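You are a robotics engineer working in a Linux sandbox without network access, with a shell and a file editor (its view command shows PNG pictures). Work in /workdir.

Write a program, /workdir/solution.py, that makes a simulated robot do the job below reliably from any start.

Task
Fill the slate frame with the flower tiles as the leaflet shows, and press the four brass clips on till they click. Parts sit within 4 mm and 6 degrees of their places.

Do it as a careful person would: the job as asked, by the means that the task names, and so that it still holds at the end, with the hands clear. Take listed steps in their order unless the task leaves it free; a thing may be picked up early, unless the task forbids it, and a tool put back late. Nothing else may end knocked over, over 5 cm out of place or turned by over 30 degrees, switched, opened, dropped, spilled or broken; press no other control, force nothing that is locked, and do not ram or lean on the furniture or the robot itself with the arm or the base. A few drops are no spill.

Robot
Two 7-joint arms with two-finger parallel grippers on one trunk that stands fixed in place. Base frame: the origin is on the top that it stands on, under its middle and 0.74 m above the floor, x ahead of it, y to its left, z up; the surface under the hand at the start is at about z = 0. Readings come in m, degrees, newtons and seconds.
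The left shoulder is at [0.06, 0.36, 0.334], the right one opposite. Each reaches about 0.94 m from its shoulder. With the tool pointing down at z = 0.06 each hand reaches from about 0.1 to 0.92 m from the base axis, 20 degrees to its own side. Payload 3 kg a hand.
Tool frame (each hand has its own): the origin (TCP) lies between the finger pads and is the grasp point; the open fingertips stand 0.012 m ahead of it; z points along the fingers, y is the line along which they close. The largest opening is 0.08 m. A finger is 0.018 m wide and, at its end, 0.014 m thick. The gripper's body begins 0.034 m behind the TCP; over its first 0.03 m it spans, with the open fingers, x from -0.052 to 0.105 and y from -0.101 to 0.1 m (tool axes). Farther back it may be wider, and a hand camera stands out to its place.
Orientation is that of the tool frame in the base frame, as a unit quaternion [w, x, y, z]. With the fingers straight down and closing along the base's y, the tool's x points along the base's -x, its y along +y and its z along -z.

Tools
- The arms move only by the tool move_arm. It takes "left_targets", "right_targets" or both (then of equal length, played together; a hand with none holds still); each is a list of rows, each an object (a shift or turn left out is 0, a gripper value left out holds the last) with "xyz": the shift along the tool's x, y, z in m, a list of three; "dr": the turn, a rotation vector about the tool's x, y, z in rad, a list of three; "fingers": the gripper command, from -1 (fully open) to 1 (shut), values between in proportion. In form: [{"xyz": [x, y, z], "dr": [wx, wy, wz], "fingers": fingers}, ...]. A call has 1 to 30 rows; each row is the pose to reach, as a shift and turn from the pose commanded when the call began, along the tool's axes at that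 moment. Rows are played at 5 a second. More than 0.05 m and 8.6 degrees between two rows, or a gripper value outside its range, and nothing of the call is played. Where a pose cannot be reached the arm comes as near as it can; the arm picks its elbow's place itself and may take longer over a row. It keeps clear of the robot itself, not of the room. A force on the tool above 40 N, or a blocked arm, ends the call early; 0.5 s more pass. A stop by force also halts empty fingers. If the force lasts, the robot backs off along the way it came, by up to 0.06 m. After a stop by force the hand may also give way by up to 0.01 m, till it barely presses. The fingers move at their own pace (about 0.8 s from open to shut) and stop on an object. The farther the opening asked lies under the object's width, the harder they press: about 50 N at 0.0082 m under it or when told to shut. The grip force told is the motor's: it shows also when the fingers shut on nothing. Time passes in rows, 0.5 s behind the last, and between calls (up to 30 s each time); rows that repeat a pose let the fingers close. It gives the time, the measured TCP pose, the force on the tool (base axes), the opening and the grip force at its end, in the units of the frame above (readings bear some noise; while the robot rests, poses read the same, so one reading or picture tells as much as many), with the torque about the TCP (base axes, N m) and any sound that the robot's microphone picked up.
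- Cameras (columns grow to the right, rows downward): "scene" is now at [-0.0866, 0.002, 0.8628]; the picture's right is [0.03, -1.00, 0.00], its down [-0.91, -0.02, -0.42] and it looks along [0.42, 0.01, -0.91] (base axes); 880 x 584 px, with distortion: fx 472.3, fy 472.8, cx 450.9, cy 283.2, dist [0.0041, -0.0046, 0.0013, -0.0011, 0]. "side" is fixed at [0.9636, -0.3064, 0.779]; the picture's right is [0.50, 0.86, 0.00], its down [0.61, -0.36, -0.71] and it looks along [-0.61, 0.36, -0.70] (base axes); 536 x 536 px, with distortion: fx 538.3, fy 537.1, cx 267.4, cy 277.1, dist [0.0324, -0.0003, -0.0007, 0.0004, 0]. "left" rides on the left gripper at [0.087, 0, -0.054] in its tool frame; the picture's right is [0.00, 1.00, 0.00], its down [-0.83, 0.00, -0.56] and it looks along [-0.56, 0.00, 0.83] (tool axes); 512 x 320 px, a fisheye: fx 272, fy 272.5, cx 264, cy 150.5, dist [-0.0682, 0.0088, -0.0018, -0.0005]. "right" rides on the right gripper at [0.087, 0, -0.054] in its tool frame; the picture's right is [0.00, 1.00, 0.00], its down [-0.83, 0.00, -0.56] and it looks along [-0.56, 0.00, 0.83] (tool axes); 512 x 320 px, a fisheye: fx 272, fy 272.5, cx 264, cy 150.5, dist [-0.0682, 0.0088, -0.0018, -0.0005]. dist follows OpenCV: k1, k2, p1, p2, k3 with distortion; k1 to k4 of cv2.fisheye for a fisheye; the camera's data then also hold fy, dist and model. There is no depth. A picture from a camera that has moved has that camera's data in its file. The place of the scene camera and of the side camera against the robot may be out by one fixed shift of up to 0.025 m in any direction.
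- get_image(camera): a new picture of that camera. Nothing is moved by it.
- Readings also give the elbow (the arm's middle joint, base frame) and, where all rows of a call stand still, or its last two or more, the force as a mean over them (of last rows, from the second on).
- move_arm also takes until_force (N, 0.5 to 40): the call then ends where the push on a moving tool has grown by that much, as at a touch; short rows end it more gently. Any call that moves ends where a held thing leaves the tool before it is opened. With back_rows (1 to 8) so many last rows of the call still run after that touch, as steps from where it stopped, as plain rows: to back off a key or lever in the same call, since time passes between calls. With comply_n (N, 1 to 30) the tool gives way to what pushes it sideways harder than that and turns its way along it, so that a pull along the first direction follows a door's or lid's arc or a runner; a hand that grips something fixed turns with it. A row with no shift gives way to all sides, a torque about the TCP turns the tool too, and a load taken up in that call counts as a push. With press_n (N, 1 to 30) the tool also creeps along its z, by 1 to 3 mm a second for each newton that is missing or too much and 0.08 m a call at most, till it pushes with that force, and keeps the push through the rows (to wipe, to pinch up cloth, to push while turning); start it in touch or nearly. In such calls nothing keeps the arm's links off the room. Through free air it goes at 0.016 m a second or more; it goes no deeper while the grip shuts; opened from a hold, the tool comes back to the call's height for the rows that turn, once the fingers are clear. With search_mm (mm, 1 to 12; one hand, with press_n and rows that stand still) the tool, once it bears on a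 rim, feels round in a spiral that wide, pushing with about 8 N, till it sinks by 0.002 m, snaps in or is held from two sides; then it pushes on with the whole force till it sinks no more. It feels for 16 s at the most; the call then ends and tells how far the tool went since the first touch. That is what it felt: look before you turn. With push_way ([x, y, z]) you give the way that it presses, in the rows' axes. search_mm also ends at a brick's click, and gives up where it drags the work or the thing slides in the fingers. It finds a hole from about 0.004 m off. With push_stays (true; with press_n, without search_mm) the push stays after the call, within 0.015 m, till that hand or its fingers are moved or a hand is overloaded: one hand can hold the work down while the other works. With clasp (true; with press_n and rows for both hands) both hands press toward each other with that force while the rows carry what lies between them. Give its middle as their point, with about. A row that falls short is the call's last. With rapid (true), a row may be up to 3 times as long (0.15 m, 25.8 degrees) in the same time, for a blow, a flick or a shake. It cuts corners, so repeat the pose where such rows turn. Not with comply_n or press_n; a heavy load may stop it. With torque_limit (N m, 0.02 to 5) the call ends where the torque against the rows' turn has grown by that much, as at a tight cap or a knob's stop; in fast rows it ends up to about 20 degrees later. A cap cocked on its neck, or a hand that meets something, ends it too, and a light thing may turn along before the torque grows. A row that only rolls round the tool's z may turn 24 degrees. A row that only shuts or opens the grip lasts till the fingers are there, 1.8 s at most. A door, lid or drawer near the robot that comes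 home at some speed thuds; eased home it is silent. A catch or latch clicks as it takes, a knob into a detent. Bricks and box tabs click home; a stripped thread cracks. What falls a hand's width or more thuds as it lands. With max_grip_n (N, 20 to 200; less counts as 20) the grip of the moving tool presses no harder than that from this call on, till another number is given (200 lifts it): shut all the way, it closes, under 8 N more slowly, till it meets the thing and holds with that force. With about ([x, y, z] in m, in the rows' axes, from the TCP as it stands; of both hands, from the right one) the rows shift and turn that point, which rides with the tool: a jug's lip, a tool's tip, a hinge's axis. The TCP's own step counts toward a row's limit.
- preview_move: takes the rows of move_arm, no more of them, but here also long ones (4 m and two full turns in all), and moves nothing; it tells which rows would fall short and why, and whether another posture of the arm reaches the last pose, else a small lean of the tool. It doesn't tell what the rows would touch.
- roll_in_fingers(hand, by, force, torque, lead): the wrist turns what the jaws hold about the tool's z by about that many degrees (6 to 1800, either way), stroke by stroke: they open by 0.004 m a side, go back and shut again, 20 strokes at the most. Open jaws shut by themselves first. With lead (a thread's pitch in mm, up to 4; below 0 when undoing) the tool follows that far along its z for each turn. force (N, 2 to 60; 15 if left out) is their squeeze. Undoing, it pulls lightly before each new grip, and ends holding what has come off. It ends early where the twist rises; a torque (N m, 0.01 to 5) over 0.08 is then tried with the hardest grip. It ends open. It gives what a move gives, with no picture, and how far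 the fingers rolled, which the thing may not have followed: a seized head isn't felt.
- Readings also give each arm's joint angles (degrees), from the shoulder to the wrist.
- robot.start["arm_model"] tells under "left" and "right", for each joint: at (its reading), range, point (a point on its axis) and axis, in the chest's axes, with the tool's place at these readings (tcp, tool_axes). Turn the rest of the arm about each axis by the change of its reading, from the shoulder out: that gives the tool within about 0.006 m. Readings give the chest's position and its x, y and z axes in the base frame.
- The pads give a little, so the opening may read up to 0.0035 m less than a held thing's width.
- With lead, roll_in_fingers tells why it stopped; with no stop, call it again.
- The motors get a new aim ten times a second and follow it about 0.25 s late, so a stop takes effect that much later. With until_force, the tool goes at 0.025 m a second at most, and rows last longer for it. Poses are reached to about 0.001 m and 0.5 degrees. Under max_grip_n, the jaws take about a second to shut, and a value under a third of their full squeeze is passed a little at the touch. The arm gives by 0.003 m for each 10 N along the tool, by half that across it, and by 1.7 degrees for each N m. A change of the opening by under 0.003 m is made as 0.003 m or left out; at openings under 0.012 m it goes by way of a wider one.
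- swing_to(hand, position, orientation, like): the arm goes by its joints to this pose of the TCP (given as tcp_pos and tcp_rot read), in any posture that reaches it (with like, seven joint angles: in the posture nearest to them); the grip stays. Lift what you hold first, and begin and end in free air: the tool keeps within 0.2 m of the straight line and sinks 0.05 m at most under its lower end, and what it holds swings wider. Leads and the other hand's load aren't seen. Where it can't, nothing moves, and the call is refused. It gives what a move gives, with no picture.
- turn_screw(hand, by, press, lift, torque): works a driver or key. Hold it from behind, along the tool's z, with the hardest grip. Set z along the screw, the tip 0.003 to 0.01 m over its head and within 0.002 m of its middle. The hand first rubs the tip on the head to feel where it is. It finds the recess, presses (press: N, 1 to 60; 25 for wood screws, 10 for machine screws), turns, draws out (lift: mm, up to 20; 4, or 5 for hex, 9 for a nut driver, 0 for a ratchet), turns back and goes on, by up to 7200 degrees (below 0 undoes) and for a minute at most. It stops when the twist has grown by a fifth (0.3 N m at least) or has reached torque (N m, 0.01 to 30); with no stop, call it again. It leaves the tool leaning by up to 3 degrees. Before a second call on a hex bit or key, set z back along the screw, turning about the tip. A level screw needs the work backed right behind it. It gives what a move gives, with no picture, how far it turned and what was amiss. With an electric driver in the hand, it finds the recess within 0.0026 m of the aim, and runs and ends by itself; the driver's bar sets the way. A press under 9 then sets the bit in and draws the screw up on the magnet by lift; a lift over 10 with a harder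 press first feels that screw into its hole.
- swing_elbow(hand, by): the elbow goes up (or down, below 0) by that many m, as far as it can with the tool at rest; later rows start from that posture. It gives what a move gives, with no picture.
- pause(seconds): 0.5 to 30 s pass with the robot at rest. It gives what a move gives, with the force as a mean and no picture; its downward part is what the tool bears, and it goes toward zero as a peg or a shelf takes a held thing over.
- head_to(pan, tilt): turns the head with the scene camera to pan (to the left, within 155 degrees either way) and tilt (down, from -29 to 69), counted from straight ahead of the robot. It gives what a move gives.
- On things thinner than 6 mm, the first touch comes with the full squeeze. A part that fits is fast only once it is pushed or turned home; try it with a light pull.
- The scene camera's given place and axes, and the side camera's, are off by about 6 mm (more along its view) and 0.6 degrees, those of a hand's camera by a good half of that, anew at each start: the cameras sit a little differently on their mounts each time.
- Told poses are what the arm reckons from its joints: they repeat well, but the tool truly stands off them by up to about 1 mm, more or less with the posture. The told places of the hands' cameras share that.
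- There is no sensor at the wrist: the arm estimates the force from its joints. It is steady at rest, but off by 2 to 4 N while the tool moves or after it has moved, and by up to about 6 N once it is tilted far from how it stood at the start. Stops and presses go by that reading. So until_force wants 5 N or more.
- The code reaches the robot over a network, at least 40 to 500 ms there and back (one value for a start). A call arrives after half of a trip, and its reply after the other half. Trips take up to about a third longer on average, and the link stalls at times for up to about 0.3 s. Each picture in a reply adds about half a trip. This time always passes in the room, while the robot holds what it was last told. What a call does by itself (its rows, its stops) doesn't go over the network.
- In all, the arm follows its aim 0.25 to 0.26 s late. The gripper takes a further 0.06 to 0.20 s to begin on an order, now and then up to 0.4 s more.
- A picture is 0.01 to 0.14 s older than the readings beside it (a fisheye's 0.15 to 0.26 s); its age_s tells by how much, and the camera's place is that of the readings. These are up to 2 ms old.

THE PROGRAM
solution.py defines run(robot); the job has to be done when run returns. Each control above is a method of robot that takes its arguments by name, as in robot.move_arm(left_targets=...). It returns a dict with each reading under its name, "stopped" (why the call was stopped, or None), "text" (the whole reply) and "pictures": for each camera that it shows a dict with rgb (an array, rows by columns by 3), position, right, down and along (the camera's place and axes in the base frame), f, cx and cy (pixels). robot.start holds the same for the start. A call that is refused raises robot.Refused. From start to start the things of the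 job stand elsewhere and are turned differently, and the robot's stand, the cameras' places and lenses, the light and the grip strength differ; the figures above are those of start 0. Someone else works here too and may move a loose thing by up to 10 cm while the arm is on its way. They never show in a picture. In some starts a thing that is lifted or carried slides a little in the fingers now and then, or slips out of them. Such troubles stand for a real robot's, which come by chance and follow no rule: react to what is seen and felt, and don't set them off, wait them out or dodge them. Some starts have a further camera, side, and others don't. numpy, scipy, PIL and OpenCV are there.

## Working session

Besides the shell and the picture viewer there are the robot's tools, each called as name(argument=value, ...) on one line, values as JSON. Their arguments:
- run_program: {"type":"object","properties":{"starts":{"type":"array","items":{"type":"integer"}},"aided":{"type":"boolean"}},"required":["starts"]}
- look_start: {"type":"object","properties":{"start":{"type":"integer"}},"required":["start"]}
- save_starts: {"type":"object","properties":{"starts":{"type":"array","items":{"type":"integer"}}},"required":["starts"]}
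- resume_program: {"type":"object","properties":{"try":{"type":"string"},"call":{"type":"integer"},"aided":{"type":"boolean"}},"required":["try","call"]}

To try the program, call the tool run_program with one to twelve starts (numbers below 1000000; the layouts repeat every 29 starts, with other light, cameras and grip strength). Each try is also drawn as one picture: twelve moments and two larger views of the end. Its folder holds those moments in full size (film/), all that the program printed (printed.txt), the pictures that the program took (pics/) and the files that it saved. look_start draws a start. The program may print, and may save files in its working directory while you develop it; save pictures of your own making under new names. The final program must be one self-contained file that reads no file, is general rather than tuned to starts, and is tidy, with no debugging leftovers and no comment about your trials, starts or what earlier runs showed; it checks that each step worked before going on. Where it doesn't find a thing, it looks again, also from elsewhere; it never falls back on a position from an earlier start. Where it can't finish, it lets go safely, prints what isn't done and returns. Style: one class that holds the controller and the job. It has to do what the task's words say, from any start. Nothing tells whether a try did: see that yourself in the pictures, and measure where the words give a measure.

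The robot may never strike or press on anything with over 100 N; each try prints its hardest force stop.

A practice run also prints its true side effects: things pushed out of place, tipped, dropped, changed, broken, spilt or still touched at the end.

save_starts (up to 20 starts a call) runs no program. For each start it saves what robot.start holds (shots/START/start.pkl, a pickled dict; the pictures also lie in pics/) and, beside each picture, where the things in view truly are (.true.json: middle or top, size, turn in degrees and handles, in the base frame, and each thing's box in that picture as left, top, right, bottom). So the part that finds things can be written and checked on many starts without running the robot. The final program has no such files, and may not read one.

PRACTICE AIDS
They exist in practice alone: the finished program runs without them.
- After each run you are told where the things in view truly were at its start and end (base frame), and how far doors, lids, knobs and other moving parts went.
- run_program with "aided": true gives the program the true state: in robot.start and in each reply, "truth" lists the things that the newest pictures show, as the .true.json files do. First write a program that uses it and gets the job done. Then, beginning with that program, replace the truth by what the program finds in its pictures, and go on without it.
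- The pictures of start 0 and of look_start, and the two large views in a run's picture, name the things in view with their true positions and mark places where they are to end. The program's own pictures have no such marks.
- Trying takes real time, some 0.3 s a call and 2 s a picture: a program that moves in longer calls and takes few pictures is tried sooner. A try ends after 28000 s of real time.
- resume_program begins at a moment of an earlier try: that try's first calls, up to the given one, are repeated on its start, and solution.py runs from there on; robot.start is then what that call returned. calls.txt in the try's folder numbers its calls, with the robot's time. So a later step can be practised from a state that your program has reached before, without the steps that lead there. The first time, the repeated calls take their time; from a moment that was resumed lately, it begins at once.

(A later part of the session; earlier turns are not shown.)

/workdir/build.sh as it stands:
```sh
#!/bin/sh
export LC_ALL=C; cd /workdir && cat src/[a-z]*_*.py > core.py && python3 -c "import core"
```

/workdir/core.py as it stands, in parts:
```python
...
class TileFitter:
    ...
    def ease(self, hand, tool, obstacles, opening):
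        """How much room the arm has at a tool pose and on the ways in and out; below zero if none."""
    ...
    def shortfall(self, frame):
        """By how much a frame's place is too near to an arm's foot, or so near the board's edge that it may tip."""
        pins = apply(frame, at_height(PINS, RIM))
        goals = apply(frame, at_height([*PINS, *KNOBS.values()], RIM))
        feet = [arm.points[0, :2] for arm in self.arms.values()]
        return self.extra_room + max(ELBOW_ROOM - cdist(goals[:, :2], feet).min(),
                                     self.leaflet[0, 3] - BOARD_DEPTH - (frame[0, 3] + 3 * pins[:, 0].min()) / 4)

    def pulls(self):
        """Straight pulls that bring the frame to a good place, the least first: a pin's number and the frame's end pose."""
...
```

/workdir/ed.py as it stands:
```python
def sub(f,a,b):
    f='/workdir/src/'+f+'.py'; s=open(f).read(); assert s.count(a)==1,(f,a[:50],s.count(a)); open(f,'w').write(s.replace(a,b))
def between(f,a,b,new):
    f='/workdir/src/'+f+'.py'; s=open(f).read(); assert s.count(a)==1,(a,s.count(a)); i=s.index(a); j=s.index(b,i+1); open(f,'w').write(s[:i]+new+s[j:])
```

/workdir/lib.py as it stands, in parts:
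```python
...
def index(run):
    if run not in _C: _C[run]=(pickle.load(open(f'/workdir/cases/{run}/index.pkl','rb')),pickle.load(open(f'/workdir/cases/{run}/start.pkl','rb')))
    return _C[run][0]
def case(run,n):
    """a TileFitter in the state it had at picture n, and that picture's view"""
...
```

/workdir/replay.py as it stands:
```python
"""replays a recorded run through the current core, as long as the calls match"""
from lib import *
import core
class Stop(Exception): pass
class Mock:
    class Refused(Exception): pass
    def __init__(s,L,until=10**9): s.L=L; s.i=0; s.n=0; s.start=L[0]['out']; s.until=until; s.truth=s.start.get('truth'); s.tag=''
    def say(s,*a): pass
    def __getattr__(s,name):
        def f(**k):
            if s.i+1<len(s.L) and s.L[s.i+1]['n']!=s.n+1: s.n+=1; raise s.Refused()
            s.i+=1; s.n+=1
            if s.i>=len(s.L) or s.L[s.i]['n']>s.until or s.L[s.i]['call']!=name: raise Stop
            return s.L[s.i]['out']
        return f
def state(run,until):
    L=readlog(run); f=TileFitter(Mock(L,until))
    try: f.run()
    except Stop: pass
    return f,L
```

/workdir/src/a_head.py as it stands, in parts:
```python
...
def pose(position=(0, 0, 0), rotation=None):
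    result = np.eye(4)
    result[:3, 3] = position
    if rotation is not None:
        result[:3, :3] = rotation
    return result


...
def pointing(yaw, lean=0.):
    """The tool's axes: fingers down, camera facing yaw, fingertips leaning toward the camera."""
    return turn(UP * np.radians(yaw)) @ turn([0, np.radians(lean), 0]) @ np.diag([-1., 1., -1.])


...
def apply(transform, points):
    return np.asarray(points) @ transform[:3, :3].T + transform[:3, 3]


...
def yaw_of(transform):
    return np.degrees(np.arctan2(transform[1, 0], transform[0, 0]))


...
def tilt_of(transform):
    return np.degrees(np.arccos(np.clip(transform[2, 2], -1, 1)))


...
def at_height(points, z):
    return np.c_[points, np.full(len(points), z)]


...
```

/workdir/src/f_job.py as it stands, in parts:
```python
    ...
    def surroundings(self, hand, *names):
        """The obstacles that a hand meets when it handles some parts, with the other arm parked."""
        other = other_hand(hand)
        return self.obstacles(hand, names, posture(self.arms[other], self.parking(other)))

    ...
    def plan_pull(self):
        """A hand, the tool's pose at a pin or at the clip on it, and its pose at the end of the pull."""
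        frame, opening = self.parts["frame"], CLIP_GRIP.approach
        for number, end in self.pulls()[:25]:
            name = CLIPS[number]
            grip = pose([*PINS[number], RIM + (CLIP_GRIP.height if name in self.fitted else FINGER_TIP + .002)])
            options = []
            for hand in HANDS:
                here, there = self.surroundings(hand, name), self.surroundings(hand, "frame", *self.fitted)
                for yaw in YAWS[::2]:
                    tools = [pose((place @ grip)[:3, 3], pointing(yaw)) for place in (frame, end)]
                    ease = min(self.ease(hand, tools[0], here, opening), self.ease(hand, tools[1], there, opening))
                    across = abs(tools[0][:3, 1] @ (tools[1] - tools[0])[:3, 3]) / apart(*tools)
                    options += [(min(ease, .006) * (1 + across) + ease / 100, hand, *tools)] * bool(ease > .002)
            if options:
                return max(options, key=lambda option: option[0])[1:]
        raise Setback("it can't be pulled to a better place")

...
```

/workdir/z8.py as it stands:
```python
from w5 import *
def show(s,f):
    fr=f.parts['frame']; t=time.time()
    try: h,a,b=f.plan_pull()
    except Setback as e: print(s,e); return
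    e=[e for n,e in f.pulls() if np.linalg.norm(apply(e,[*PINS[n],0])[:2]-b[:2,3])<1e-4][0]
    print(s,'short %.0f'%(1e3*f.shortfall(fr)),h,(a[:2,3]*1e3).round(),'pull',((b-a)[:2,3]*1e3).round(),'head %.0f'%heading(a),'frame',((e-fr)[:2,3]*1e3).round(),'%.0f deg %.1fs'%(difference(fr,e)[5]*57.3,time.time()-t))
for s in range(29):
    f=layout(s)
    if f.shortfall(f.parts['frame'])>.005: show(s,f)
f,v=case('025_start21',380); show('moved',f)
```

```bash
cd /workdir && python3 - <<'E'
from ed import *
sub('src/f_job.py','here, there = self.surroundings(hand, name), self.surroundings(hand, "frame", *self.fitted)','here, there = (self.surroundings(hand, "frame", *names) for names in ([name], self.fitted))')
E
./build.sh; ls cases | head -20; python3 - <<'E'
from lib import *
ix=index('025_start21'); print(type(ix), len(ix)); print(list(ix)[-30:] if not isinstance(ix,dict) else list(ix.items())[-20:])
E
sed -n 1,200p lib.py | tail -60
```

```text
025_start21
025_start24
025_start8
<class 'dict'> 149
[(502, {'hand': 'left', 'pic': {'position': array([ 0.38, -0.26,  0.12]), 'right': array([-0.56, -0.83, -0.  ]), 'down': array([-0.68,  0.46,  0.56]), 'along': array([-0.47,  0.32, -0.83]), 'f': 272.0, 'cx': 264.0, 'cy': 150.5, 'fy': 272.5, 'dist': array([-0.07,  0.01, -0.  , -0.  ]), 'model': 'fisheye', 'age_s': 0.183}, 'snap': {'mount_errors': {'left': array([ 0., -0.,  0.,  0., -0., -0.]), 'right': array([ 0.,  0., -0., -0., -0., -0.])}, 'aims': {'left': array([[ 0.83, -0.56, -0.  ,  0.31],
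       [-0.56, -0.83,  0.  , -0.21],
       [-0.  , -0.  , -1.  ,  0.07],
       [ 0.  ,  0.  ,  0.  ,  1.  ]]), 'right': array([[ 0.64,  0.77,  0.  , -0.2 ],
       [ 0.77, -0.64,  0.  , -0.67],
       [ 0.  ,  0.  , -1.  ,  0.26],
       [ 0.  ,  0.  ,  0.  ,  1.  ]])}, 'woods': {'left': array([0.18, 0.31], dtype=float32), 'right': array([0.14, 0.31], dtype=float32)}, 'leaflet': array([[1.  , 0.  , 0.  , 0.56],
       [0.  , 1.  , 0.  , 0.  ],
       [0.  , 0.  , 1.  , 0.  ],
       [0.  , 0.  , 0.  , 1.  ]]), 'parts': {'frame': array([[-0.82, -0.57, -0.  ,  0.23],
       [ 0.57, -0.82, -0.  , -0.23],
       [ 0.  ,  0.  ,  1.  ,  0.01],
       [ 0.  ,  0.  ,  0.  ,  1.  ]]), 'teal': array([[-0.82, -0.57, -0.  ,  0.23],
       [ 0.57, -0.82, -0.  , -0.27],
       [ 0.  ,  0.  ,  1.  ,  0.03],
       [ 0.  ,  0.  ,  0.  ,  1.  ]]), 'red': array([[-0.82, -0.57, -0.  ,  0.28],
       [ 0.57, -0.82, -0.  , -0.3 ],
       [ 0.  ,  0.  ,  1.  ,  0.03],
       [ 0.  ,  0.  ,  0.  ,  1.  ]]), 'purple': array([[-0.82, -0.57, -0.  ,  0.14],
       [ 0.57, -0.82, -0.  , -0.21],
       [ 0.  ,  0.  ,  1.  ,  0.03],
       [ 0.  ,  0.  ,  0.  ,  1.  ]]), 'orange': array([[-0.82, -0.57, -0.  ,  0.19],
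       [ 0.57, -0.82, -0.  , -0.24],
       [ 0.  ,  0.  ,  1.  ,  0.03],
       [ 0.  ,  0.  ,  0.  ,  1.  ]]), 'yellow': array([[-0.82, -0.57, -0.  ,  0.27],
       [ 0.57, -0.82, -0.  , -0.23],
       [ 0.  ,  0.  ,  1.  ,  0.03],
       [ 0.  ,  0.  ,  0.  ,  1.  ]]), 'green': array([[-0.82, -0.57, -0.  ,  0.31],
       [ 0.57, -0.82, -0.  , -0.26],
       [ 0.  ,  0.  ,  1.  ,  0.03],
       [ 0.  ,  0.  ,  0.  ,  1.  ]]), 'pink': array([[-0.82, -0.57, -0.  ,  0.18],
       [ 0.57, -0.82, -0.  , -0.16],
       [ 0.  ,  0.  ,  1.  ,  0.03],
       [ 0.  ,  0.  ,  0.  ,  1.  ]]), 'clip 1': array([[ 1.  ,  0.  ,  0.  ,  0.44],
       [ 0.  ,  1.  ,  0.  , -0.28],
       [ 0.  ,  0.  ,  1.  ,  0.01],
       [ 0.  ,  0.  ,  0.  ,  1.  ]]), 'clip 2': array([[1.  , 0.  , 0.  , 0.48],
       [0.  , 1.  , 0.  , 0.03],
       [0.  , 0.  , 1.  , 0.01],
       [0.  , 0.  , 0.  , 1.  ]]), 'clip 4': array([[ 1.  ,  0.  ,  0.  ,  0.49],
       [ 0.  ,  1.  ,  0.  , -0.25],
       [ 0.  ,  0.  ,  1.  ,  0.01],
       [ 0.  ,  0.  ,  0.  ,  1.  ]]), 'blue': array([[-0.82, -0.57, -0.  ,  0.22],
       [ 0.57, -0.82, -0.  , -0.2 ],
       [ 0.  ,  0.  ,  1.  ,  0.03],
       [ 0.  ,  0.  ,  0.  ,  1.  ]])}, 'fitted': ['teal', 'red', 'purple', 'orange', 'yellow', 'green', 'pink', 'blue'], 'load': namespace(name='clip 3', hand='left', held=array([[-0.86, -0.5 , -0.  , -0.  ],
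       [-0.5 ,  0.86,  0.  , -0.  ],
       [ 0.  ,  0.  , -1.  ,  0.02],
       [ 0.  ,  0.  ,  0.  ,  1.  ]]), width=0.016), 'stack': ['run', 'fit_all', 'insist', '<lambda>', 'fit_part', 'insert']}, 'st': {'stopped': None, 'time_s': 1139.0, 'left_tcp_pos': [0.3121, -0.2143, 0.065], 'left_tcp_rot': [-0.001, 0.956, -0.294, -0.001], 'left_contact_force': [-0.4, 1.2, -1.1], 'left_torque': [-0.09, -0.02, 0.18], 'left_grip_width': 0.016, 'left_grasp_force': 37.1, 'left_joint angles': [64.9, 36.1, 1.5, 109.1, -1.6, 34.9, -146.8], 'left_elbow': [0.166, 0.13, 0.5409], 'right_tcp_pos': [-0.2037, -0.6738, 0.2601], 'right_tcp_rot': [0.0, 0.906, 0.423, 0.001], 'right_contact_force': [1.2, -1.8, -2.1], 'right_torque': [0.39, -0.03, 0.12], 'right_grip_width': 0.08, 'right_grasp_force': 0.2, 'right_joint angles': [-126.3, -18.2, -3.7, 149.7, -1.6, 48.6, 1.1], 'right_elbow': [0.068, -0.3401, 0.6601], 'chest position': [-0.0001, -0.0001, 0.334], 'chest axes': [[1.0, 0.0, 0.0], [0.0, 1.0, 0.0], [0.0, 0.0, 1.0]], 'head pan, tilt': [-18.4, 62.3], "left joints allow a turn about the tool's z of": [90.0, -290.0], "right joints allow a turn about the tool's z of": [130.0, -250.0], 'left_mean force': [0.68, 1.09, -0.3], 'right_mean force': [1.22, -1.81, -2.08], 'stopped in row 7 (left hand)': "the force on the tool changed by as much as was asked; the commanded pose now lies on the row's line, as far along as the tool got", 'stopped in row 8 (left hand)': "the force on the tool changed by as much as was asked; the commanded pose now lies on the row's line, as far along as the tool got", 'stopped in row 5 (left hand)': 'it sank and bears again, or is held from two sides; the commanded pose is now the measured one', 'stopped in row 8 (right hand)': "the force on the tool changed by as much as was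 asked; the commanded pose now lies on the row's line, as far along as the tool got", 'stopped in row 4 (left hand)': "the force on the tool changed by as much as was asked; the commanded pose now lies on the row's line, as far along as the tool got", 'the left tool went since the first touch': [0.0037, 0.0012, -0.0041], 'stopped in row 7 (right hand)': "the force on the tool changed by as much as was asked; the commanded pose now lies on the row's line, as far along as the tool got", 'stopped in row 6 (left hand)': "the force on the tool changed by as much as was asked; the commanded pose now lies on the row's line, as far along as the tool got"}, 'truth': [{'name': 'slate frame', 'centre': [0.229, -0.234, 0.027], 'size': [0.268, 0.16, 0.033], 'yaw': -35.0, 'tilt': 1, 'foot_top_z': [0.008, 0.047]}, {'name': 'green flower tile', 'centre': [0.308, -0.261, 0.044], 'size': [0.062, 0.063, 0.032], 'yaw': 145.0, 'tilt': 1, 'foot_top_z': [0.028, 0.061]}, {'name': 'yellow flower tile', 'centre': [0.266, -0.229, 0.042], 'size': [0.074, 0.063, 0.029], 'yaw': 145.0, 'tilt': 1, 'foot_top_z': [0.027, 0.057]}, {'name': 'blue flower tile', 'centre': [0.221, -0.199, 0.043], 'size': [0.068, 0.062, 0.032], 'yaw': 145.0, 'tilt': 1, 'foot_top_z': [0.026, 0.059]}, {'name': 'pink flower tile', 'centre': [0.178, -0.17, 0.04], 'size': [0.062, 0.062, 0.029], 'yaw': 146.0, 'tilt': 1, 'foot_top_z': [0.025, 0.055]}, {'name': 'red flower tile', 'centre': [0.282, -0.299, 0.042], 'size': [0.062, 0.064, 0.029], 'yaw': 145.0, 'tilt': 1, 'foot_top_z': [0.027, 0.058]}, {'name': 'teal flower tile', 'centre': [0.238, -0.27, 0.043], 'size': [0.07, 0.063, 0.032], 'yaw': 145.0, 'tilt': 1, 'foot_top_z': [0.026, 0.06]}, {'name': 'orange flower tile', 'centre': [0.193, -0.238, 0.04], 'size': [0.068, 0.063, 0.029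], 'yaw': 145.0, 'tilt': 1, 'foot_top_z': [0.025, 0.056]}, {'name': 'purple flower tile', 'centre': [0.146, -0.21, 0.041], 'size': [0.061, 0.057, 0.032], 'yaw': 145.0, 'tilt': 1, 'foot_top_z': [0.024, 0.058]}, {'name': 'brass clip', 'centre': [0.313, -0.214, 0.057], 'size': [0.03, 0.03, 0.016], 'yaw': -10.0, 'tilt': 0, 'foot_top_z': [0.049, 0.065]}, {'name': 'brass clip', 'centre': [0.477, 0.027, 0.02], 'size': [0.03, 0.03, 0.016], 'yaw': -113.0, 'tilt': 0, 'foot_top_z': [0.012, 0.028]}, {'name': 'brass clip', 'centre': [0.494, -0.25, 0.02], 'size': [0.03, 0.03, 0.016], 'yaw': 60.0, 'tilt': 0, 'foot_top_z': [0.012, 0.028]}, {'name': 'brass clip', 'centre': [0.439, -0.277, 0.02], 'size': [0.03, 0.03, 0.016], 'yaw': -91.0, 'tilt': 0, 'foot_top_z': [0.012, 0.028]}, {'name': 'panel ware board', 'centre': [0.357, -0.155, 0.006], 'size': [0.84, 0.33, 0.012], 'yaw': -91.0, 'tilt': 0, 'foot_top_z': [0.0, 0.012]}, {'name': 'tile panel leaflet', 'centre': [0.652, -0.138, 0.133], 'size': [0.42, 0.193, 0.265], 'yaw': -90.0, 'tilt': 0, 'foot_top_z': [0.0, 0.265]}]}), (518, {'hand': 'left', 'pic': {'position': array([ 0.42, -0.29,  0.15]), 'right': array([-0.5 ,  0.86,  0.  ]), 'down': array([0.72, 0.41, 0.56]), 'along': array([ 0.48,  0.28, -0.83]), 'f': 272.0, 'cx': 264.0, 'cy': 150.5, 'fy': 272.5, 'dist': array([-0.07,  0.01, -0.  , -0.  ]), 'model': 'fisheye', 'age_s': 0.186}, 'snap': {'mount_errors': {'left': array([ 0., -0.,  0.,  0., -0., -0.]), 'right': array([ 0.,  0., -0., -0., -0., -0.])}, 'aims': {'left': array([[-0.87, -0.5 ,  0.  ,  0.49],
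       [-0.5 ,  0.87,  0.  , -0.25],
       [ 0.  ,  0.  , -1.  ,  0.09],
       [ 0.  ,  0.  ,  0.  ,  1.  ]]), 'right': array([[ 0.64,  0.77,  0.  , -0.2 ],
       [ 0.77, -0.64,  0.  , -0.67],
       [ 0.  ,  0.  , -1.  ,  0.26],
       [ 0.  ,  0.  ,  0.  ,  1.  ]])}, 'woods': {'left': array([0.18, 0.31], dtype=float32), 'right': array([0.14, 0.31], dtype=float32)}, 'leaflet': array([[1.  , 0.  , 0.  , 0.56],
       [0.  , 1.  , 0.  , 0.  ],
       [0.  , 0.  , 1.  , 0.  ],
       [0.  , 0.  , 0.  , 1.  ]]), 'parts': {'frame': array([[-0.82, -0.57, -0.  ,  0.23],
       [ 0.57, -0.82, -0.  , -0.23],
       [ 0.  ,  0.  ,  1.  ,  0.01],
       [ 0.  ,  0.  ,  0.  ,  1.  ]]), 'teal': array([[-0.82, -0.57, -0.  ,  0.23],
       [ 0.57, -0.82, -0.  , -0.27],
       [ 0.  ,  0.  ,  1.  ,  0.03],
       [ 0.  ,  0.  ,  0.  ,  1.  ]]), 'red': array([[-0.82, -0.57, -0.  ,  0.28],
       [ 0.57, -0.82, -0.  , -0.3 ],
       [ 0.  ,  0.  ,  1.  ,  0.03],
       [ 0.  ,  0.  ,  0.  ,  1.  ]]), 'purple': array([[-0.82, -0.57, -0.  ,  0.14],
       [ 0.57, -0.82, -0.  , -0.21],
       [ 0.  ,  0.  ,  1.  ,  0.03],
       [ 0.  ,  0.  ,  0.  ,  1.  ]]), 'orange': array([[-0.82, -0.57, -0.  ,  0.19],
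       [ 0.57, -0.82, -0.  , -0.24],
       [ 0.  ,  0.  ,  1.  ,  0.03],
       [ 0.  ,  0.  ,  0.  ,  1.  ]]), 'yellow': array([[-0.82, -0.57, -0.  ,  0.27],
       [ 0.57, -0.82, -0.  , -0.23],
       [ 0.  ,  0.  ,  1.  ,  0.03],
       [ 0.  ,  0.  ,  0.  ,  1.  ]]), 'green': array([[-0.82, -0.57, -0.  ,  0.31],
       [ 0.57, -0.82, -0.  , -0.26],
       [ 0.  ,  0.  ,  1.  ,  0.03],
       [ 0.  ,  0.  ,  0.  ,  1.  ]]), 'pink': array([[-0.82, -0.57, -0.  ,  0.18],
       [ 0.57, -0.82, -0.  , -0.16],
       [ 0.  ,  0.  ,  1.  ,  0.03],
       [ 0.  ,  0.  ,  0.  ,  1.  ]]), 'clip 1': array([[ 1.  ,  0.  ,  0.  ,  0.44],
       [ 0.  ,  1.  ,  0.  , -0.28],
       [ 0.  ,  0.  ,  1.  ,  0.01],
       [ 0.  ,  0.  ,  0.  ,  1.  ]]), 'clip 2': array([[1.  , 0.  , 0.  , 0.48],
       [0.  , 1.  , 0.  , 0.03],
       [0.  , 0.  , 1.  , 0.01],
       [0.  , 0.  , 0.  , 1.  ]]), 'clip 4': array([[ 1.  ,  0.  ,  0.  ,  0.49],
       [ 0.  ,  1.  ,  0.  , -0.25],
       [ 0.  ,  0.  ,  1.  ,  0.01],
       [ 0.  ,  0.  ,  0.  ,  1.  ]]), 'blue': array([[-0.82, -0.57, -0.  ,  0.22],
       [ 0.57, -0.82, -0.  , -0.2 ],
       [ 0.  ,  0.  ,  1.  ,  0.03],
       [ 0.  ,  0.  ,  0.  ,  1.  ]]), 'clip 3': array([[-0.82, -0.57, -0.  ,  0.31],
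       [ 0.57, -0.82, -0.  , -0.21],
       [ 0.  ,  0.  ,  1.  ,  0.04],
       [ 0.  ,  0.  ,  0.  ,  1.  ]])}, 'fitted': ['teal', 'red', 'purple', 'orange', 'yellow', 'green', 'pink', 'blue', 'clip 3'], 'load': None, 'stack': ['run', 'fit_all', 'insist', '<lambda>', 'fit_part', 'take']}, 'st': {'stopped': None, 'time_s': 1173.2, 'left_tcp_pos': [0.4949, -0.2483, 0.0933], 'left_tcp_rot': [0.0, -0.261, 0.965, 0.001], 'left_contact_force': [1.0, 1.3, -1.4], 'left_torque': [-0.19, 0.16, 0.05], 'left_grip_width': 0.0289, 'left_grasp_force': 0.0, 'left_joint angles': [55.2, 52.7, -1.1, 73.3, 1.1, 54.1, 84.1], 'left_elbow': [0.233, 0.1131, 0.46], 'right_tcp_pos': [-0.2037, -0.6738, 0.2601], 'right_tcp_rot': [0.0, 0.906, 0.423, 0.001], 'right_contact_force': [1.2, -1.8, -2.2], 'right_torque': [0.38, -0.03, 0.13], 'right_grip_width': 0.08, 'right_grasp_force': 0.1, 'right_joint angles': [-126.3, -18.2, -3.7, 149.7, -1.6, 48.6, 1.1], 'right_elbow': [0.068, -0.3401, 0.6601], 'chest position': [-0.0001, -0.0001, 0.334], 'chest axes': [[1.0, 0.0, 0.0], [0.0, 1.0, 0.0], [0.0, 0.0, 1.0]], 'head pan, tilt': [-18.4, 62.3], "left joints allow a turn about the tool's z of": [90.0, -300.0], "right joints allow a turn about the tool's z of": [130.0, -250.0], 'left_mean force': [0.26, 1.44, 0.15], 'right_mean force': [1.18, -1.83, -2.11], 'stopped in row 7 (left hand)': "the force on the tool changed by as much as was asked; the commanded pose now lies on the row's line, as far along as the tool got", 'stopped in row 8 (left hand)': "the force on the tool changed by as much as was asked; the commanded pose now lies on the row's line, as far along as the tool got", 'stopped in row 5 (left hand)': 'it sank and bears again, or is held from two sides; the commanded pose is now the measured one',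 'stopped in row 8 (right hand)': "the force on the tool changed by as much as was asked; the commanded pose now lies on the row's line, as far along as the tool got", 'stopped in row 4 (left hand)': "the force on the tool changed by as much as was asked; the commanded pose now lies on the row's line, as far along as the tool got", 'the left tool went since the first touch': [-0.0016, 0.0023, -0.006], 'stopped in row 7 (right hand)': "the force on the tool changed by as much as was asked; the commanded pose now lies on the row's line, as far along as the tool got", 'stopped in row 6 (left hand)': "the force on the tool changed by as much as was asked; the commanded pose now lies on the row's line, as far along as the tool got", 'heard': 'snap'}, 'truth': [{'name': 'slate frame', 'centre': [0.229, -0.234, 0.027], 'size': [0.268, 0.16, 0.033], 'yaw': -35.0, 'tilt': 1, 'foot_top_z': [0.008, 0.047]}, {'name': 'green flower tile', 'centre': [0.308, -0.261, 0.044], 'size': [0.062, 0.063, 0.032], 'yaw': 145.0, 'tilt': 1, 'foot_top_z': [0.028, 0.061]}, {'name': 'yellow flower tile', 'centre': [0.266, -0.23, 0.042], 'size': [0.074, 0.063, 0.029], 'yaw': 145.0, 'tilt': 1, 'foot_top_z': [0.027, 0.057]}, {'name': 'blue flower tile', 'centre': [0.221, -0.199, 0.043], 'size': [0.068, 0.062, 0.032], 'yaw': 145.0, 'tilt': 1, 'foot_top_z': [0.026, 0.059]}, {'name': 'pink flower tile', 'centre': [0.179, -0.17, 0.04], 'size': [0.062, 0.062, 0.029], 'yaw': 145.0, 'tilt': 1, 'foot_top_z': [0.025, 0.055]}, {'name': 'red flower tile', 'centre': [0.282, -0.299, 0.042], 'size': [0.062, 0.064, 0.029], 'yaw': 145.0, 'tilt': 1, 'foot_top_z': [0.027, 0.058]}, {'name': 'teal flower tile', 'centre': [0.238, -0.27, 0.043], 'size': [0.07, 0.063, 0.032], 'yaw': 145.0, 'tilt': 1, 'foot_top_z': [0.026, 0.06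]}, {'name': 'orange flower tile', 'centre': [0.193, -0.239, 0.04], 'size': [0.068, 0.063, 0.029], 'yaw': 145.0, 'tilt': 1, 'foot_top_z': [0.025, 0.056]}, {'name': 'purple flower tile', 'centre': [0.146, -0.21, 0.041], 'size': [0.061, 0.057, 0.032], 'yaw': 145.0, 'tilt': 1, 'foot_top_z': [0.024, 0.058]}, {'name': 'brass clip', 'centre': [0.311, -0.213, 0.045], 'size': [0.03, 0.03, 0.016], 'yaw': -11.0, 'tilt': 1, 'foot_top_z': [0.037, 0.054]}, {'name': 'brass clip', 'centre': [0.477, 0.027, 0.02], 'size': [0.03, 0.03, 0.016], 'yaw': -113.0, 'tilt': 0, 'foot_top_z': [0.012, 0.028]}, {'name': 'brass clip', 'centre': [0.494, -0.25, 0.02], 'size': [0.03, 0.03, 0.016], 'yaw': 60.0, 'tilt': 0, 'foot_top_z': [0.012, 0.028]}, {'name': 'brass clip', 'centre': [0.439, -0.277, 0.02], 'size': [0.03, 0.03, 0.016], 'yaw': -91.0, 'tilt': 0, 'foot_top_z': [0.012, 0.028]}, {'name': 'tile panel leaflet', 'centre': [0.652, -0.138, 0.133], 'size': [0.42, 0.193, 0.265], 'yaw': -90.0, 'tilt': 0, 'foot_top_z': [0.0, 0.265]}, {'name': 'panel ware board', 'centre': [0.357, -0.155, 0.006], 'size': [0.84, 0.33, 0.012], 'yaw': -91.0, 'tilt': 0, 'foot_top_z': [0.0, 0.012]}, {'name': 'rubber stamp', 'centre': [0.848, -0.36, 0.179], 'size': [0.062, 0.032, 0.078], 'yaw': -90.0, 'tilt': 0, 'foot_top_z': [0.14, 0.218], 'handles': [[0.848, -0.36, 0.201]]}]}), (520, {'hand': 'left', 'pic': {'position': array([ 0.42, -0.29,  0.11]), 'right': array([-0.5 ,  0.87,  0.  ]), 'down': array([0.72, 0.41, 0.56]), 'along': array([ 0.48,  0.28, -0.83]), 'f': 272.0, 'cx': 264.0, 'cy': 150.5, 'fy': 272.5, 'dist': array([-0.07,  0.01, -0.  , -0.  ]), 'model': 'fisheye', 'age_s': 0.176}, 'snap': {'mount_errors': {'left': array([ 0., -0.,  0.,  0., -0., -0.]), 'right': array([ 0.,  0., -0., -0., -0., -0.])}, 'aims': {'left':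 array([[-0.87, -0.5 ,  0.  ,  0.49],
< truncated lines 102-917 >
...opped in row 4 (left hand)': "the force on the tool changed by as much as was asked; the commanded pose now lies on the row's line, as far along as the tool got", 'the left tool went since the first touch': [-0.0016, 0.0023, -0.006], 'stopped in row 7 (right hand)': "the force on the tool changed by as much as was asked; the commanded pose now lies on the row's line, as far along as the tool got", 'stopped in row 6 (left hand)': "the force on the tool changed by as much as was asked; the commanded pose now lies on the row's line, as far along as the tool got", 'heard': 'snap'}, 'truth': [{'name': 'slate frame', 'centre': [0.229, -0.234, 0.027], 'size': [0.268, 0.16, 0.033], 'yaw': -35.0, 'tilt': 1, 'foot_top_z': [0.008, 0.047]}, {'name': 'green flower tile', 'centre': [0.308, -0.261, 0.044], 'size': [0.062, 0.063, 0.032], 'yaw': 145.0, 'tilt': 1, 'foot_top_z': [0.028, 0.061]}, {'name': 'yellow flower tile', 'centre': [0.266, -0.23, 0.042], 'size': [0.074, 0.063, 0.029], 'yaw': 145.0, 'tilt': 1, 'foot_top_z': [0.027, 0.057]}, {'name': 'blue flower tile', 'centre': [0.222, -0.199, 0.043], 'size': [0.068, 0.062, 0.032], 'yaw': 145.0, 'tilt': 1, 'foot_top_z': [0.026, 0.059]}, {'name': 'pink flower tile', 'centre': [0.179, -0.17, 0.04], 'size': [0.062, 0.062, 0.029], 'yaw': 145.0, 'tilt': 1, 'foot_top_z': [0.025, 0.055]}, {'name': 'red flower tile', 'centre': [0.282, -0.3, 0.042], 'size': [0.062, 0.064, 0.029], 'yaw': 145.0, 'tilt': 1, 'foot_top_z': [0.027, 0.058]}, {'name': 'teal flower tile', 'centre': [0.238, -0.27, 0.043], 'size': [0.07, 0.063, 0.032], 'yaw': 145.0, 'tilt': 1, 'foot_top_z': [0.026, 0.06]}, {'name': 'orange flower tile', 'centre': [0.193, -0.239, 0.04], 'size': [0.068, 0.063, 0.029], 'yaw':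 145.0, 'tilt': 1, 'foot_top_z': [0.025, 0.056]}, {'name': 'purple flower tile', 'centre': [0.146, -0.21, 0.041], 'size': [0.061, 0.057, 0.032], 'yaw': 145.0, 'tilt': 1, 'foot_top_z': [0.024, 0.058]}, {'name': 'brass clip', 'centre': [0.311, -0.213, 0.045], 'size': [0.03, 0.03, 0.016], 'yaw': -11.0, 'tilt': 1, 'foot_top_z': [0.037, 0.054]}, {'name': 'brass clip', 'centre': [0.477, 0.027, 0.02], 'size': [0.03, 0.03, 0.016], 'yaw': -113.0, 'tilt': 0, 'foot_top_z': [0.012, 0.028]}, {'name': 'brass clip', 'centre': [0.219, -0.149, 0.043], 'size': [0.03, 0.03, 0.016], 'yaw': 11.0, 'tilt': 1, 'foot_top_z': [0.035, 0.052]}, {'name': 'brass clip', 'centre': [0.439, -0.277, 0.02], 'size': [0.03, 0.03, 0.016], 'yaw': -91.0, 'tilt': 0, 'foot_top_z': [0.012, 0.028]}, {'name': 'panel ware board', 'centre': [0.357, -0.155, 0.006], 'size': [0.84, 0.33, 0.012], 'yaw': -91.0, 'tilt': 0, 'foot_top_z': [0.0, 0.012]}, {'name': 'tile panel leaflet', 'centre': [0.652, -0.138, 0.133], 'size': [0.42, 0.193, 0.265], 'yaw': -90.0, 'tilt': 0, 'foot_top_z': [0.0, 0.265]}]}), (581, {'hand': 'right', 'pic': {'position': array([ 0.28, -0.24,  0.25]), 'right': array([-0.99, -0.11,  0.  ]), 'down': array([-0.11,  0.98,  0.16]), 'along': array([-0.02,  0.16, -0.99]), 'f': 272.0, 'cx': 264.0, 'cy': 150.5, 'fy': 272.5, 'dist': array([-0.07,  0.01, -0.  , -0.  ]), 'model': 'fisheye', 'age_s': 0.208}, 'snap': {'mount_errors': {'left': array([ 0., -0.,  0.,  0., -0., -0.]), 'right': array([ 0.,  0., -0., -0., -0., -0.])}, 'aims': {'left': array([[ 0.64, -0.77,  0.  , -0.2 ],
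       [-0.77, -0.64,  0.  ,  0.67],
       [ 0.  ,  0.  , -1.  ,  0.26],
       [ 0.  ,  0.  ,  0.  ,  1.  ]]), 'right': array([[ 0.1 , -0.99,  0.05,  0.27],
       [-0.9 , -0.11, -0.42, -0.18],
       [ 0.42,  0.  , -0.91,  0.16],
       [ 0.  ,  0.  ,  0.  ,  1.  ]])}, 'woods': {'left': array([0.18, 0.31], dtype=float32), 'right': array([0.14, 0.31], dtype=float32)}, 'leaflet': array([[1.  , 0.  , 0.  , 0.56],
       [0.  , 1.  , 0.  , 0.  ],
       [0.  , 0.  , 1.  , 0.  ],
       [0.  , 0.  , 0.  , 1.  ]]), 'parts': {'frame': array([[-0.82, -0.57,  0.  ,  0.23],
       [ 0.57, -0.82,  0.  , -0.23],
       [ 0.  ,  0.  ,  1.  ,  0.01],
       [ 0.  ,  0.  ,  0.  ,  1.  ]]), 'teal': array([[-0.82, -0.57,  0.  ,  0.23],
       [ 0.57, -0.82,  0.  , -0.27],
       [ 0.  ,  0.  ,  1.  ,  0.03],
       [ 0.  ,  0.  ,  0.  ,  1.  ]]), 'red': array([[-0.82, -0.57,  0.  ,  0.29],
       [ 0.57, -0.82,  0.  , -0.3 ],
       [ 0.  ,  0.  ,  1.  ,  0.03],
       [ 0.  ,  0.  ,  0.  ,  1.  ]]), 'purple': array([[-0.82, -0.57,  0.  ,  0.14],
       [ 0.57, -0.82,  0.  , -0.21],
       [ 0.  ,  0.  ,  1.  ,  0.03],
       [ 0.  ,  0.  ,  0.  ,  1.  ]]), 'orange': array([[-0.82, -0.57,  0.  ,  0.19],
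       [ 0.57, -0.82,  0.  , -0.24],
       [ 0.  ,  0.  ,  1.  ,  0.03],
       [ 0.  ,  0.  ,  0.  ,  1.  ]]), 'yellow': array([[-0.82, -0.57,  0.  ,  0.27],
       [ 0.57, -0.82,  0.  , -0.23],
       [ 0.  ,  0.  ,  1.  ,  0.03],
       [ 0.  ,  0.  ,  0.  ,  1.  ]]), 'green': array([[-0.82, -0.57,  0.  ,  0.31],
       [ 0.57, -0.82,  0.  , -0.26],
       [ 0.  ,  0.  ,  1.  ,  0.03],
       [ 0.  ,  0.  ,  0.  ,  1.  ]]), 'pink': array([[-0.82, -0.57,  0.  ,  0.18],
       [ 0.57, -0.82,  0.  , -0.16],
       [ 0.  ,  0.  ,  1.  ,  0.03],
       [ 0.  ,  0.  ,  0.  ,  1.  ]]), 'clip 1': array([[ 1.  ,  0.  ,  0.  ,  0.44],
       [ 0.  ,  1.  ,  0.  , -0.28],
       [ 0.  ,  0.  ,  1.  ,  0.01],
       [ 0.  ,  0.  ,  0.  ,  1.  ]]), 'clip 2': array([[1.  , 0.  , 0.  , 0.48],
       [0.  , 1.  , 0.  , 0.03],
       [0.  , 0.  , 1.  , 0.01],
       [0.  , 0.  , 0.  , 1.  ]]), 'blue': array([[-0.82, -0.57,  0.  ,  0.22],
       [ 0.57, -0.82,  0.  , -0.2 ],
       [ 0.  ,  0.  ,  1.  ,  0.03],
       [ 0.  ,  0.  ,  0.  ,  1.  ]]), 'clip 3': array([[-0.82, -0.57,  0.  ,  0.31],
       [ 0.57, -0.82,  0.  , -0.21],
       [ 0.  ,  0.  ,  1.  ,  0.04],
       [ 0.  ,  0.  ,  0.  ,  1.  ]]), 'clip 4': array([[-0.82, -0.57,  0.  ,  0.22],
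       [ 0.57, -0.82,  0.  , -0.15],
       [ 0.  ,  0.  ,  1.  ,  0.04],
       [ 0.  ,  0.  ,  0.  ,  1.  ]])}, 'fitted': ['teal', 'red', 'purple', 'orange', 'yellow', 'green', 'pink', 'blue', 'clip 3', 'clip 4'], 'load': None, 'stack': ['run', 'fit_all', 'inspect', 'circle_frame', 'gaze']}, 'st': {'stopped': None, 'time_s': 1308.3, 'left_tcp_pos': [-0.2037, 0.6738, 0.2599], 'left_tcp_rot': [0.0, 0.906, -0.423, 0.0], 'left_contact_force': [0.5, 1.8, -1.0], 'left_torque': [-0.15, -0.04, -0.17], 'left_grip_width': 0.0247, 'left_grasp_force': 0.0, 'left_joint angles': [-126.3, -18.2, -3.8, 149.7, -1.6, 48.4, 1.2], 'left_elbow': [0.0682, 0.34, 0.66], 'right_tcp_pos': [0.2685, -0.1837, 0.1616], 'right_tcp_rot': [0.147, 0.73, -0.648, 0.162], 'right_contact_force': [1.3, -0.5, -2.5], 'right_torque': [0.15, -0.13, -0.03], 'right_grip_width': 0.08, 'right_grasp_force': 0.1, 'right_joint angles': [41.5, -19.6, 8.7, 166.7, -19.5, 52.0, -33.0], 'right_elbow': [0.0299, -0.3701, 0.6589], 'chest position': [-0.0001, -0.0001, 0.334], 'chest axes': [[1.0, 0.0, 0.0], [0.0, 1.0, 0.0], [0.0, 0.0, 1.0]], 'head pan, tilt': [-18.4, 62.3], "left joints allow a turn about the tool's z of": [290.0, -110.0], "right joints allow a turn about the tool's z of": [210.0, -190.0], 'left_mean force': [0.6, 1.73, -1.01], 'right_mean force': [1.1, -0.76, -2.33], 'stopped in row 7 (left hand)': "the force on the tool changed by as much as was asked; the commanded pose now lies on the row's line, as far along as the tool got", 'stopped in row 8 (left hand)': "the force on the tool changed by as much as was asked; the commanded pose now lies on the row's line, as far along as the tool got", 'stopped in row 5 (left hand)': 'it sank and bears again, or is held from two sides; the commanded pose is now the measured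 one', 'stopped in row 8 (right hand)': "the force on the tool changed by as much as was asked; the commanded pose now lies on the row's line, as far along as the tool got", 'stopped in row 4 (left hand)': "the force on the tool changed by as much as was asked; the commanded pose now lies on the row's line, as far along as the tool got", 'the left tool went since the first touch': [-0.0016, 0.0023, -0.006], 'stopped in row 7 (right hand)': "the force on the tool changed by as much as was asked; the commanded pose now lies on the row's line, as far along as the tool got", 'stopped in row 6 (left hand)': "the force on the tool changed by as much as was asked; the commanded pose now lies on the row's line, as far along as the tool got", 'heard': 'snap'}, 'truth': [{'name': 'slate frame', 'centre': [0.229, -0.234, 0.027], 'size': [0.268, 0.16, 0.033], 'yaw': -35.0, 'tilt': 1, 'foot_top_z': [0.008, 0.047]}, {'name': 'green flower tile', 'centre': [0.308, -0.261, 0.044], 'size': [0.062, 0.063, 0.032], 'yaw': 145.0, 'tilt': 1, 'foot_top_z': [0.028, 0.061]}, {'name': 'yellow flower tile', 'centre': [0.266, -0.23, 0.042], 'size': [0.074, 0.063, 0.029], 'yaw': 145.0, 'tilt': 1, 'foot_top_z': [0.027, 0.057]}, {'name': 'blue flower tile', 'centre': [0.222, -0.199, 0.043], 'size': [0.068, 0.062, 0.032], 'yaw': 145.0, 'tilt': 1, 'foot_top_z': [0.026, 0.059]}, {'name': 'pink flower tile', 'centre': [0.179, -0.17, 0.04], 'size': [0.062, 0.062, 0.029], 'yaw': 145.0, 'tilt': 1, 'foot_top_z': [0.025, 0.055]}, {'name': 'red flower tile', 'centre': [0.282, -0.3, 0.042], 'size': [0.062, 0.064, 0.029], 'yaw': 145.0, 'tilt': 1, 'foot_top_z': [0.027, 0.058]}, {'name': 'teal flower tile', 'centre': [0.238, -0.27, 0.043], 'size': [0.07, 0.063, 0.032], 'yaw': 145.0, 'tilt': 1, 'foot_top_z': [0.026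, 0.06]}, {'name': 'orange flower tile', 'centre': [0.193, -0.239, 0.04], 'size': [0.068, 0.063, 0.029], 'yaw': 145.0, 'tilt': 1, 'foot_top_z': [0.025, 0.056]}, {'name': 'purple flower tile', 'centre': [0.146, -0.21, 0.041], 'size': [0.061, 0.057, 0.032], 'yaw': 145.0, 'tilt': 1, 'foot_top_z': [0.024, 0.058]}, {'name': 'brass clip', 'centre': [0.311, -0.213, 0.045], 'size': [0.03, 0.03, 0.016], 'yaw': -11.0, 'tilt': 1, 'foot_top_z': [0.037, 0.054]}, {'name': 'brass clip', 'centre': [0.477, 0.027, 0.02], 'size': [0.03, 0.03, 0.016], 'yaw': -113.0, 'tilt': 0, 'foot_top_z': [0.012, 0.028]}, {'name': 'brass clip', 'centre': [0.219, -0.149, 0.043], 'size': [0.03, 0.03, 0.016], 'yaw': 11.0, 'tilt': 1, 'foot_top_z': [0.035, 0.052]}, {'name': 'brass clip', 'centre': [0.439, -0.277, 0.02], 'size': [0.03, 0.03, 0.016], 'yaw': -91.0, 'tilt': 0, 'foot_top_z': [0.012, 0.028]}, {'name': 'panel ware board', 'centre': [0.357, -0.155, 0.006], 'size': [0.84, 0.33, 0.012], 'yaw': -91.0, 'tilt': 0, 'foot_top_z': [0.0, 0.012]}, {'name': 'tile panel leaflet', 'centre': [0.652, -0.138, 0.133], 'size': [0.42, 0.193, 0.265], 'yaw': -90.0, 'tilt': 0, 'foot_top_z': [0.0, 0.265]}]})]
import pickle,time,sys
from core import *
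from dev import q2R
np.set_printoptions(precision=2,suppress=True,linewidth=200)
U=np.array([1e3]*3+[57.3]*3)
def readlog(run):
    import gzip,os
    p=f'/workdir/runs/{run}/rec.pkl'
    return pickle.load(open(p,'rb') if os.path.exists(p) else gzip.open(p+'.gz'))
def views(L,errs=None):
    s=L[0]['out']; M={h:inverse(pose(s[h+'_tcp_pos'],q2R(s[h+'_tcp_rot'])))@camera_pose(s['pictures'][h]) for h in HANDS}; V={}
    for l in L:
        if l['call']=='get_image' and l['args']['camera'] in HANDS:
            h=l['args']['camera']; v=make_view(h,l['out']['pictures'][h],M[h],(errs or {}).get(h,np.zeros(6)),l['st'][h+'_grip_width'])
            v.hand=h; v.truth=l['out'].get('truth'); v.tag=l['tag']; v.n=l['n']; V[l['n']]=v
    return V
def true_pose(t):
    n=t['name'].split()[0]
    if n in CELLS:
        mid=(OUTLINES[n].min(0)+OUTLINES[n].max(0))/2
        return level([*t['centre'][:2],t['centre'][2]-t['size'][2]/2],t['yaw'])@pose([*-mid,0])
    return level([*t['centre'][:2],t['centre'][2]-t['size'][2]/2],t['yaw'])
def tru(T,n): return [t for t in T if n in t['name']]
def overlay(v,results,Z=3,gain=1.,amp=10):
    im=cv2.resize(np.clip(v.rgb*gain,0,255).astype('u1'),None,fx=Z,fy=Z,interpolation=cv2.INTER_CUBIC)[:,:,::-1].copy()
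    for r in results:
        for i,e in r.edges.items():
            if e.view is v:
                res=((project(v,apply(r.pose,e.local),pose(r.step[14+3*i:17+3*i])@nudged(v.camera,r.mount))-e.pixels)*e.across).sum(1)
                for p,a,b in zip(e.pixels,e.across,res):
                    p=(p+.5)*Z-.5; cv2.circle(im,tuple(np.rint(p).astype(int)),1,(0,255,0),-1); cv2.line(im,tuple(np.rint(p).astype(int)),tuple(np.rint(p+a*b*amp).astype(int)),(0,0,255),1)
    return im
_C={}
def index(run):
    if run not in _C: _C[run]=(pickle.load(open(f'/workdir/cases/{run}/index.pkl','rb')),pickle.load(open(f'/workdir/cases/{run}/start.pkl','rb')))
    return _C[run][0]
def case(run,n):
    """a TileFitter in the state it had at picture n, and that picture's view"""
    import copy
    from types import SimpleNamespace as NS
    c=index(run)[n]; f=TileFitter(NS(start=_C[run][1],say=lambda *a:None))
    f.__dict__.update(copy.deepcopy(c['snap'])); f.readings.update(c['st']); h=c['hand']
    p=dict(c['pic'],rgb=cv2.imread(f'/workdir/cases/{run}/{n}.png')[:,:,::-1].copy())
    v=make_view(h,p,f.told_mounts[h],f.mount_errors[h],f.opening(h)); v.n=n; v.truth=c['truth']; f.truth=c['truth']
    return f,v
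def sheet(I,cols=2):
    I=list(I)
    while len(I)%cols: I.append(0*I[0])
    cv2.imwrite('/workdir/v/a.png',np.vstack([np.hstack(I[i:i+cols]) for i in range(0,len(I),cols)]))
def shot(v,rs=(),Z=2,label=''):
    im=overlay(v,rs,Z,gain=min(2.5,150/np.percentile(v.rgb,70)),amp=5); cv2.putText(im,f'{v.n} {label}',(5,25),0,.7,(255,255,255),2); return imTraceback (most recent call last):
  File "<stdin>", line 2, in <module>
  File "/workdir/ed.py", line 2, in sub
    f='/workdir/src/'+f+'.py'; s=open(f).read(); assert s.count(a)==1,(f,a[:50],s.count(a)); open(f,'w').write(s.replace(a,b))
                                 ~~~~^^^
FileNotFoundError: [Errno 2] No such file or directory: '/workdir/src/src/f_job.py.py'
```

```bash
cd /workdir && python3 - <<'E'
from ed import *
sub('f_job','here, there = self.surroundings(hand, name), self.surroundings(hand, "frame", *self.fitted)','here, there = (self.surroundings(hand, "frame", *names) for names in ([name], self.fitted))')
E
./build.sh; sed -i "s/case('025_start21',380)/case('025_start21',502)/" z8.py; python3 z8.py 2>&1 | cut -c1-200
```

```text
8 short 22 left [ 332. -151.] pull [28. 16.] head -60 frame [27. 17.] -1 deg 0.3s
10 short 28 left [291. -87.] pull [34. 34.] head -30 frame [34. 33.] 1 deg 0.3s
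13 short 25 left [280. -42.] pull [ 34. -34.] head -120 frame [ 33. -34.] 0 deg 0.3s
14 short 25 left [ 311. -117.] pull [39. 10.] head -90 frame [35. 16.] -4 deg 0.3s
21 short 45 left [263. -71.] pull [54. 54.] head -60 frame [51. 56.] -2 deg 0.3s
22 short 39 left [ 323. -168.] pull [ 46. -12.] head -120 frame [ 47. -11.] -1 deg 0.3s
24 short 55 left [267. -11.] pull [66. 38.] head -60 frame [61. 44.] -5 deg 0.3s
moved it can't be pulled to a better place
```

```bash
cd /workdir && cat > z9.py <<'E'
from w5 import *
f,v=case('025_start21',502); f.load=None
for s in (0,):
    fr=f.parts['frame']; P=f.pulls()
    print(s,'frame',(fr[:2,3]*1e3).round(),round(yaw_of(fr)),'tilt',round(tilt_of(fr),1),'foot',round(f.leaflet[0,3],3),'short',round(f.shortfall(fr)*1e3),len(P),[n for n,e in P])
    print('  pins',(apply(fr,at_height(PINS,RIM))[:,:2]*1e3).round().tolist())
    for number in range(4):
        name=CLIPS[number]
        grip = pose([*PINS[number], RIM + FINGER_TIP + .002])
        for op in (CLIP_GRIP.approach,.016):
          print('  ',number,op,[(hand,float(round(1e3*max(f.ease(hand,pose((fr@grip)[:3,3],pointing(y)),f.surroundings(hand,"frame",name),op) for y in YAWS[::2]),1))) for hand in HANDS])
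E
python3 z9.py
```

```text
0 frame [ 229. -234.] 145 tilt 0.0 foot 0.559 short 59 18 [2, 2, 2, 2, 2, 2, 2, 3, 2, 3, 3, 2, 3, 2, 2, 0, 0, 0]
  pins [[239.0, -319.0], [147.0, -255.0], [312.0, -213.0], [219.0, -150.0]]
   0 0.029 [('left', -2.1), ('right', -1000.0)]
   0 0.016 [('left', -2.1), ('right', -1000.0)]
   1 0.029 [('left', -28.9), ('right', -1000.0)]
   1 0.016 [('left', -28.9), ('right', -1000.0)]
   2 0.029 [('left', 1.2), ('right', -1000.0)]
   2 0.016 [('left', 1.4), ('right', -1000.0)]
   3 0.029 [('left', 1.2), ('right', -1000.0)]
   3 0.016 [('left', 1.4), ('right', -1000.0)]
```

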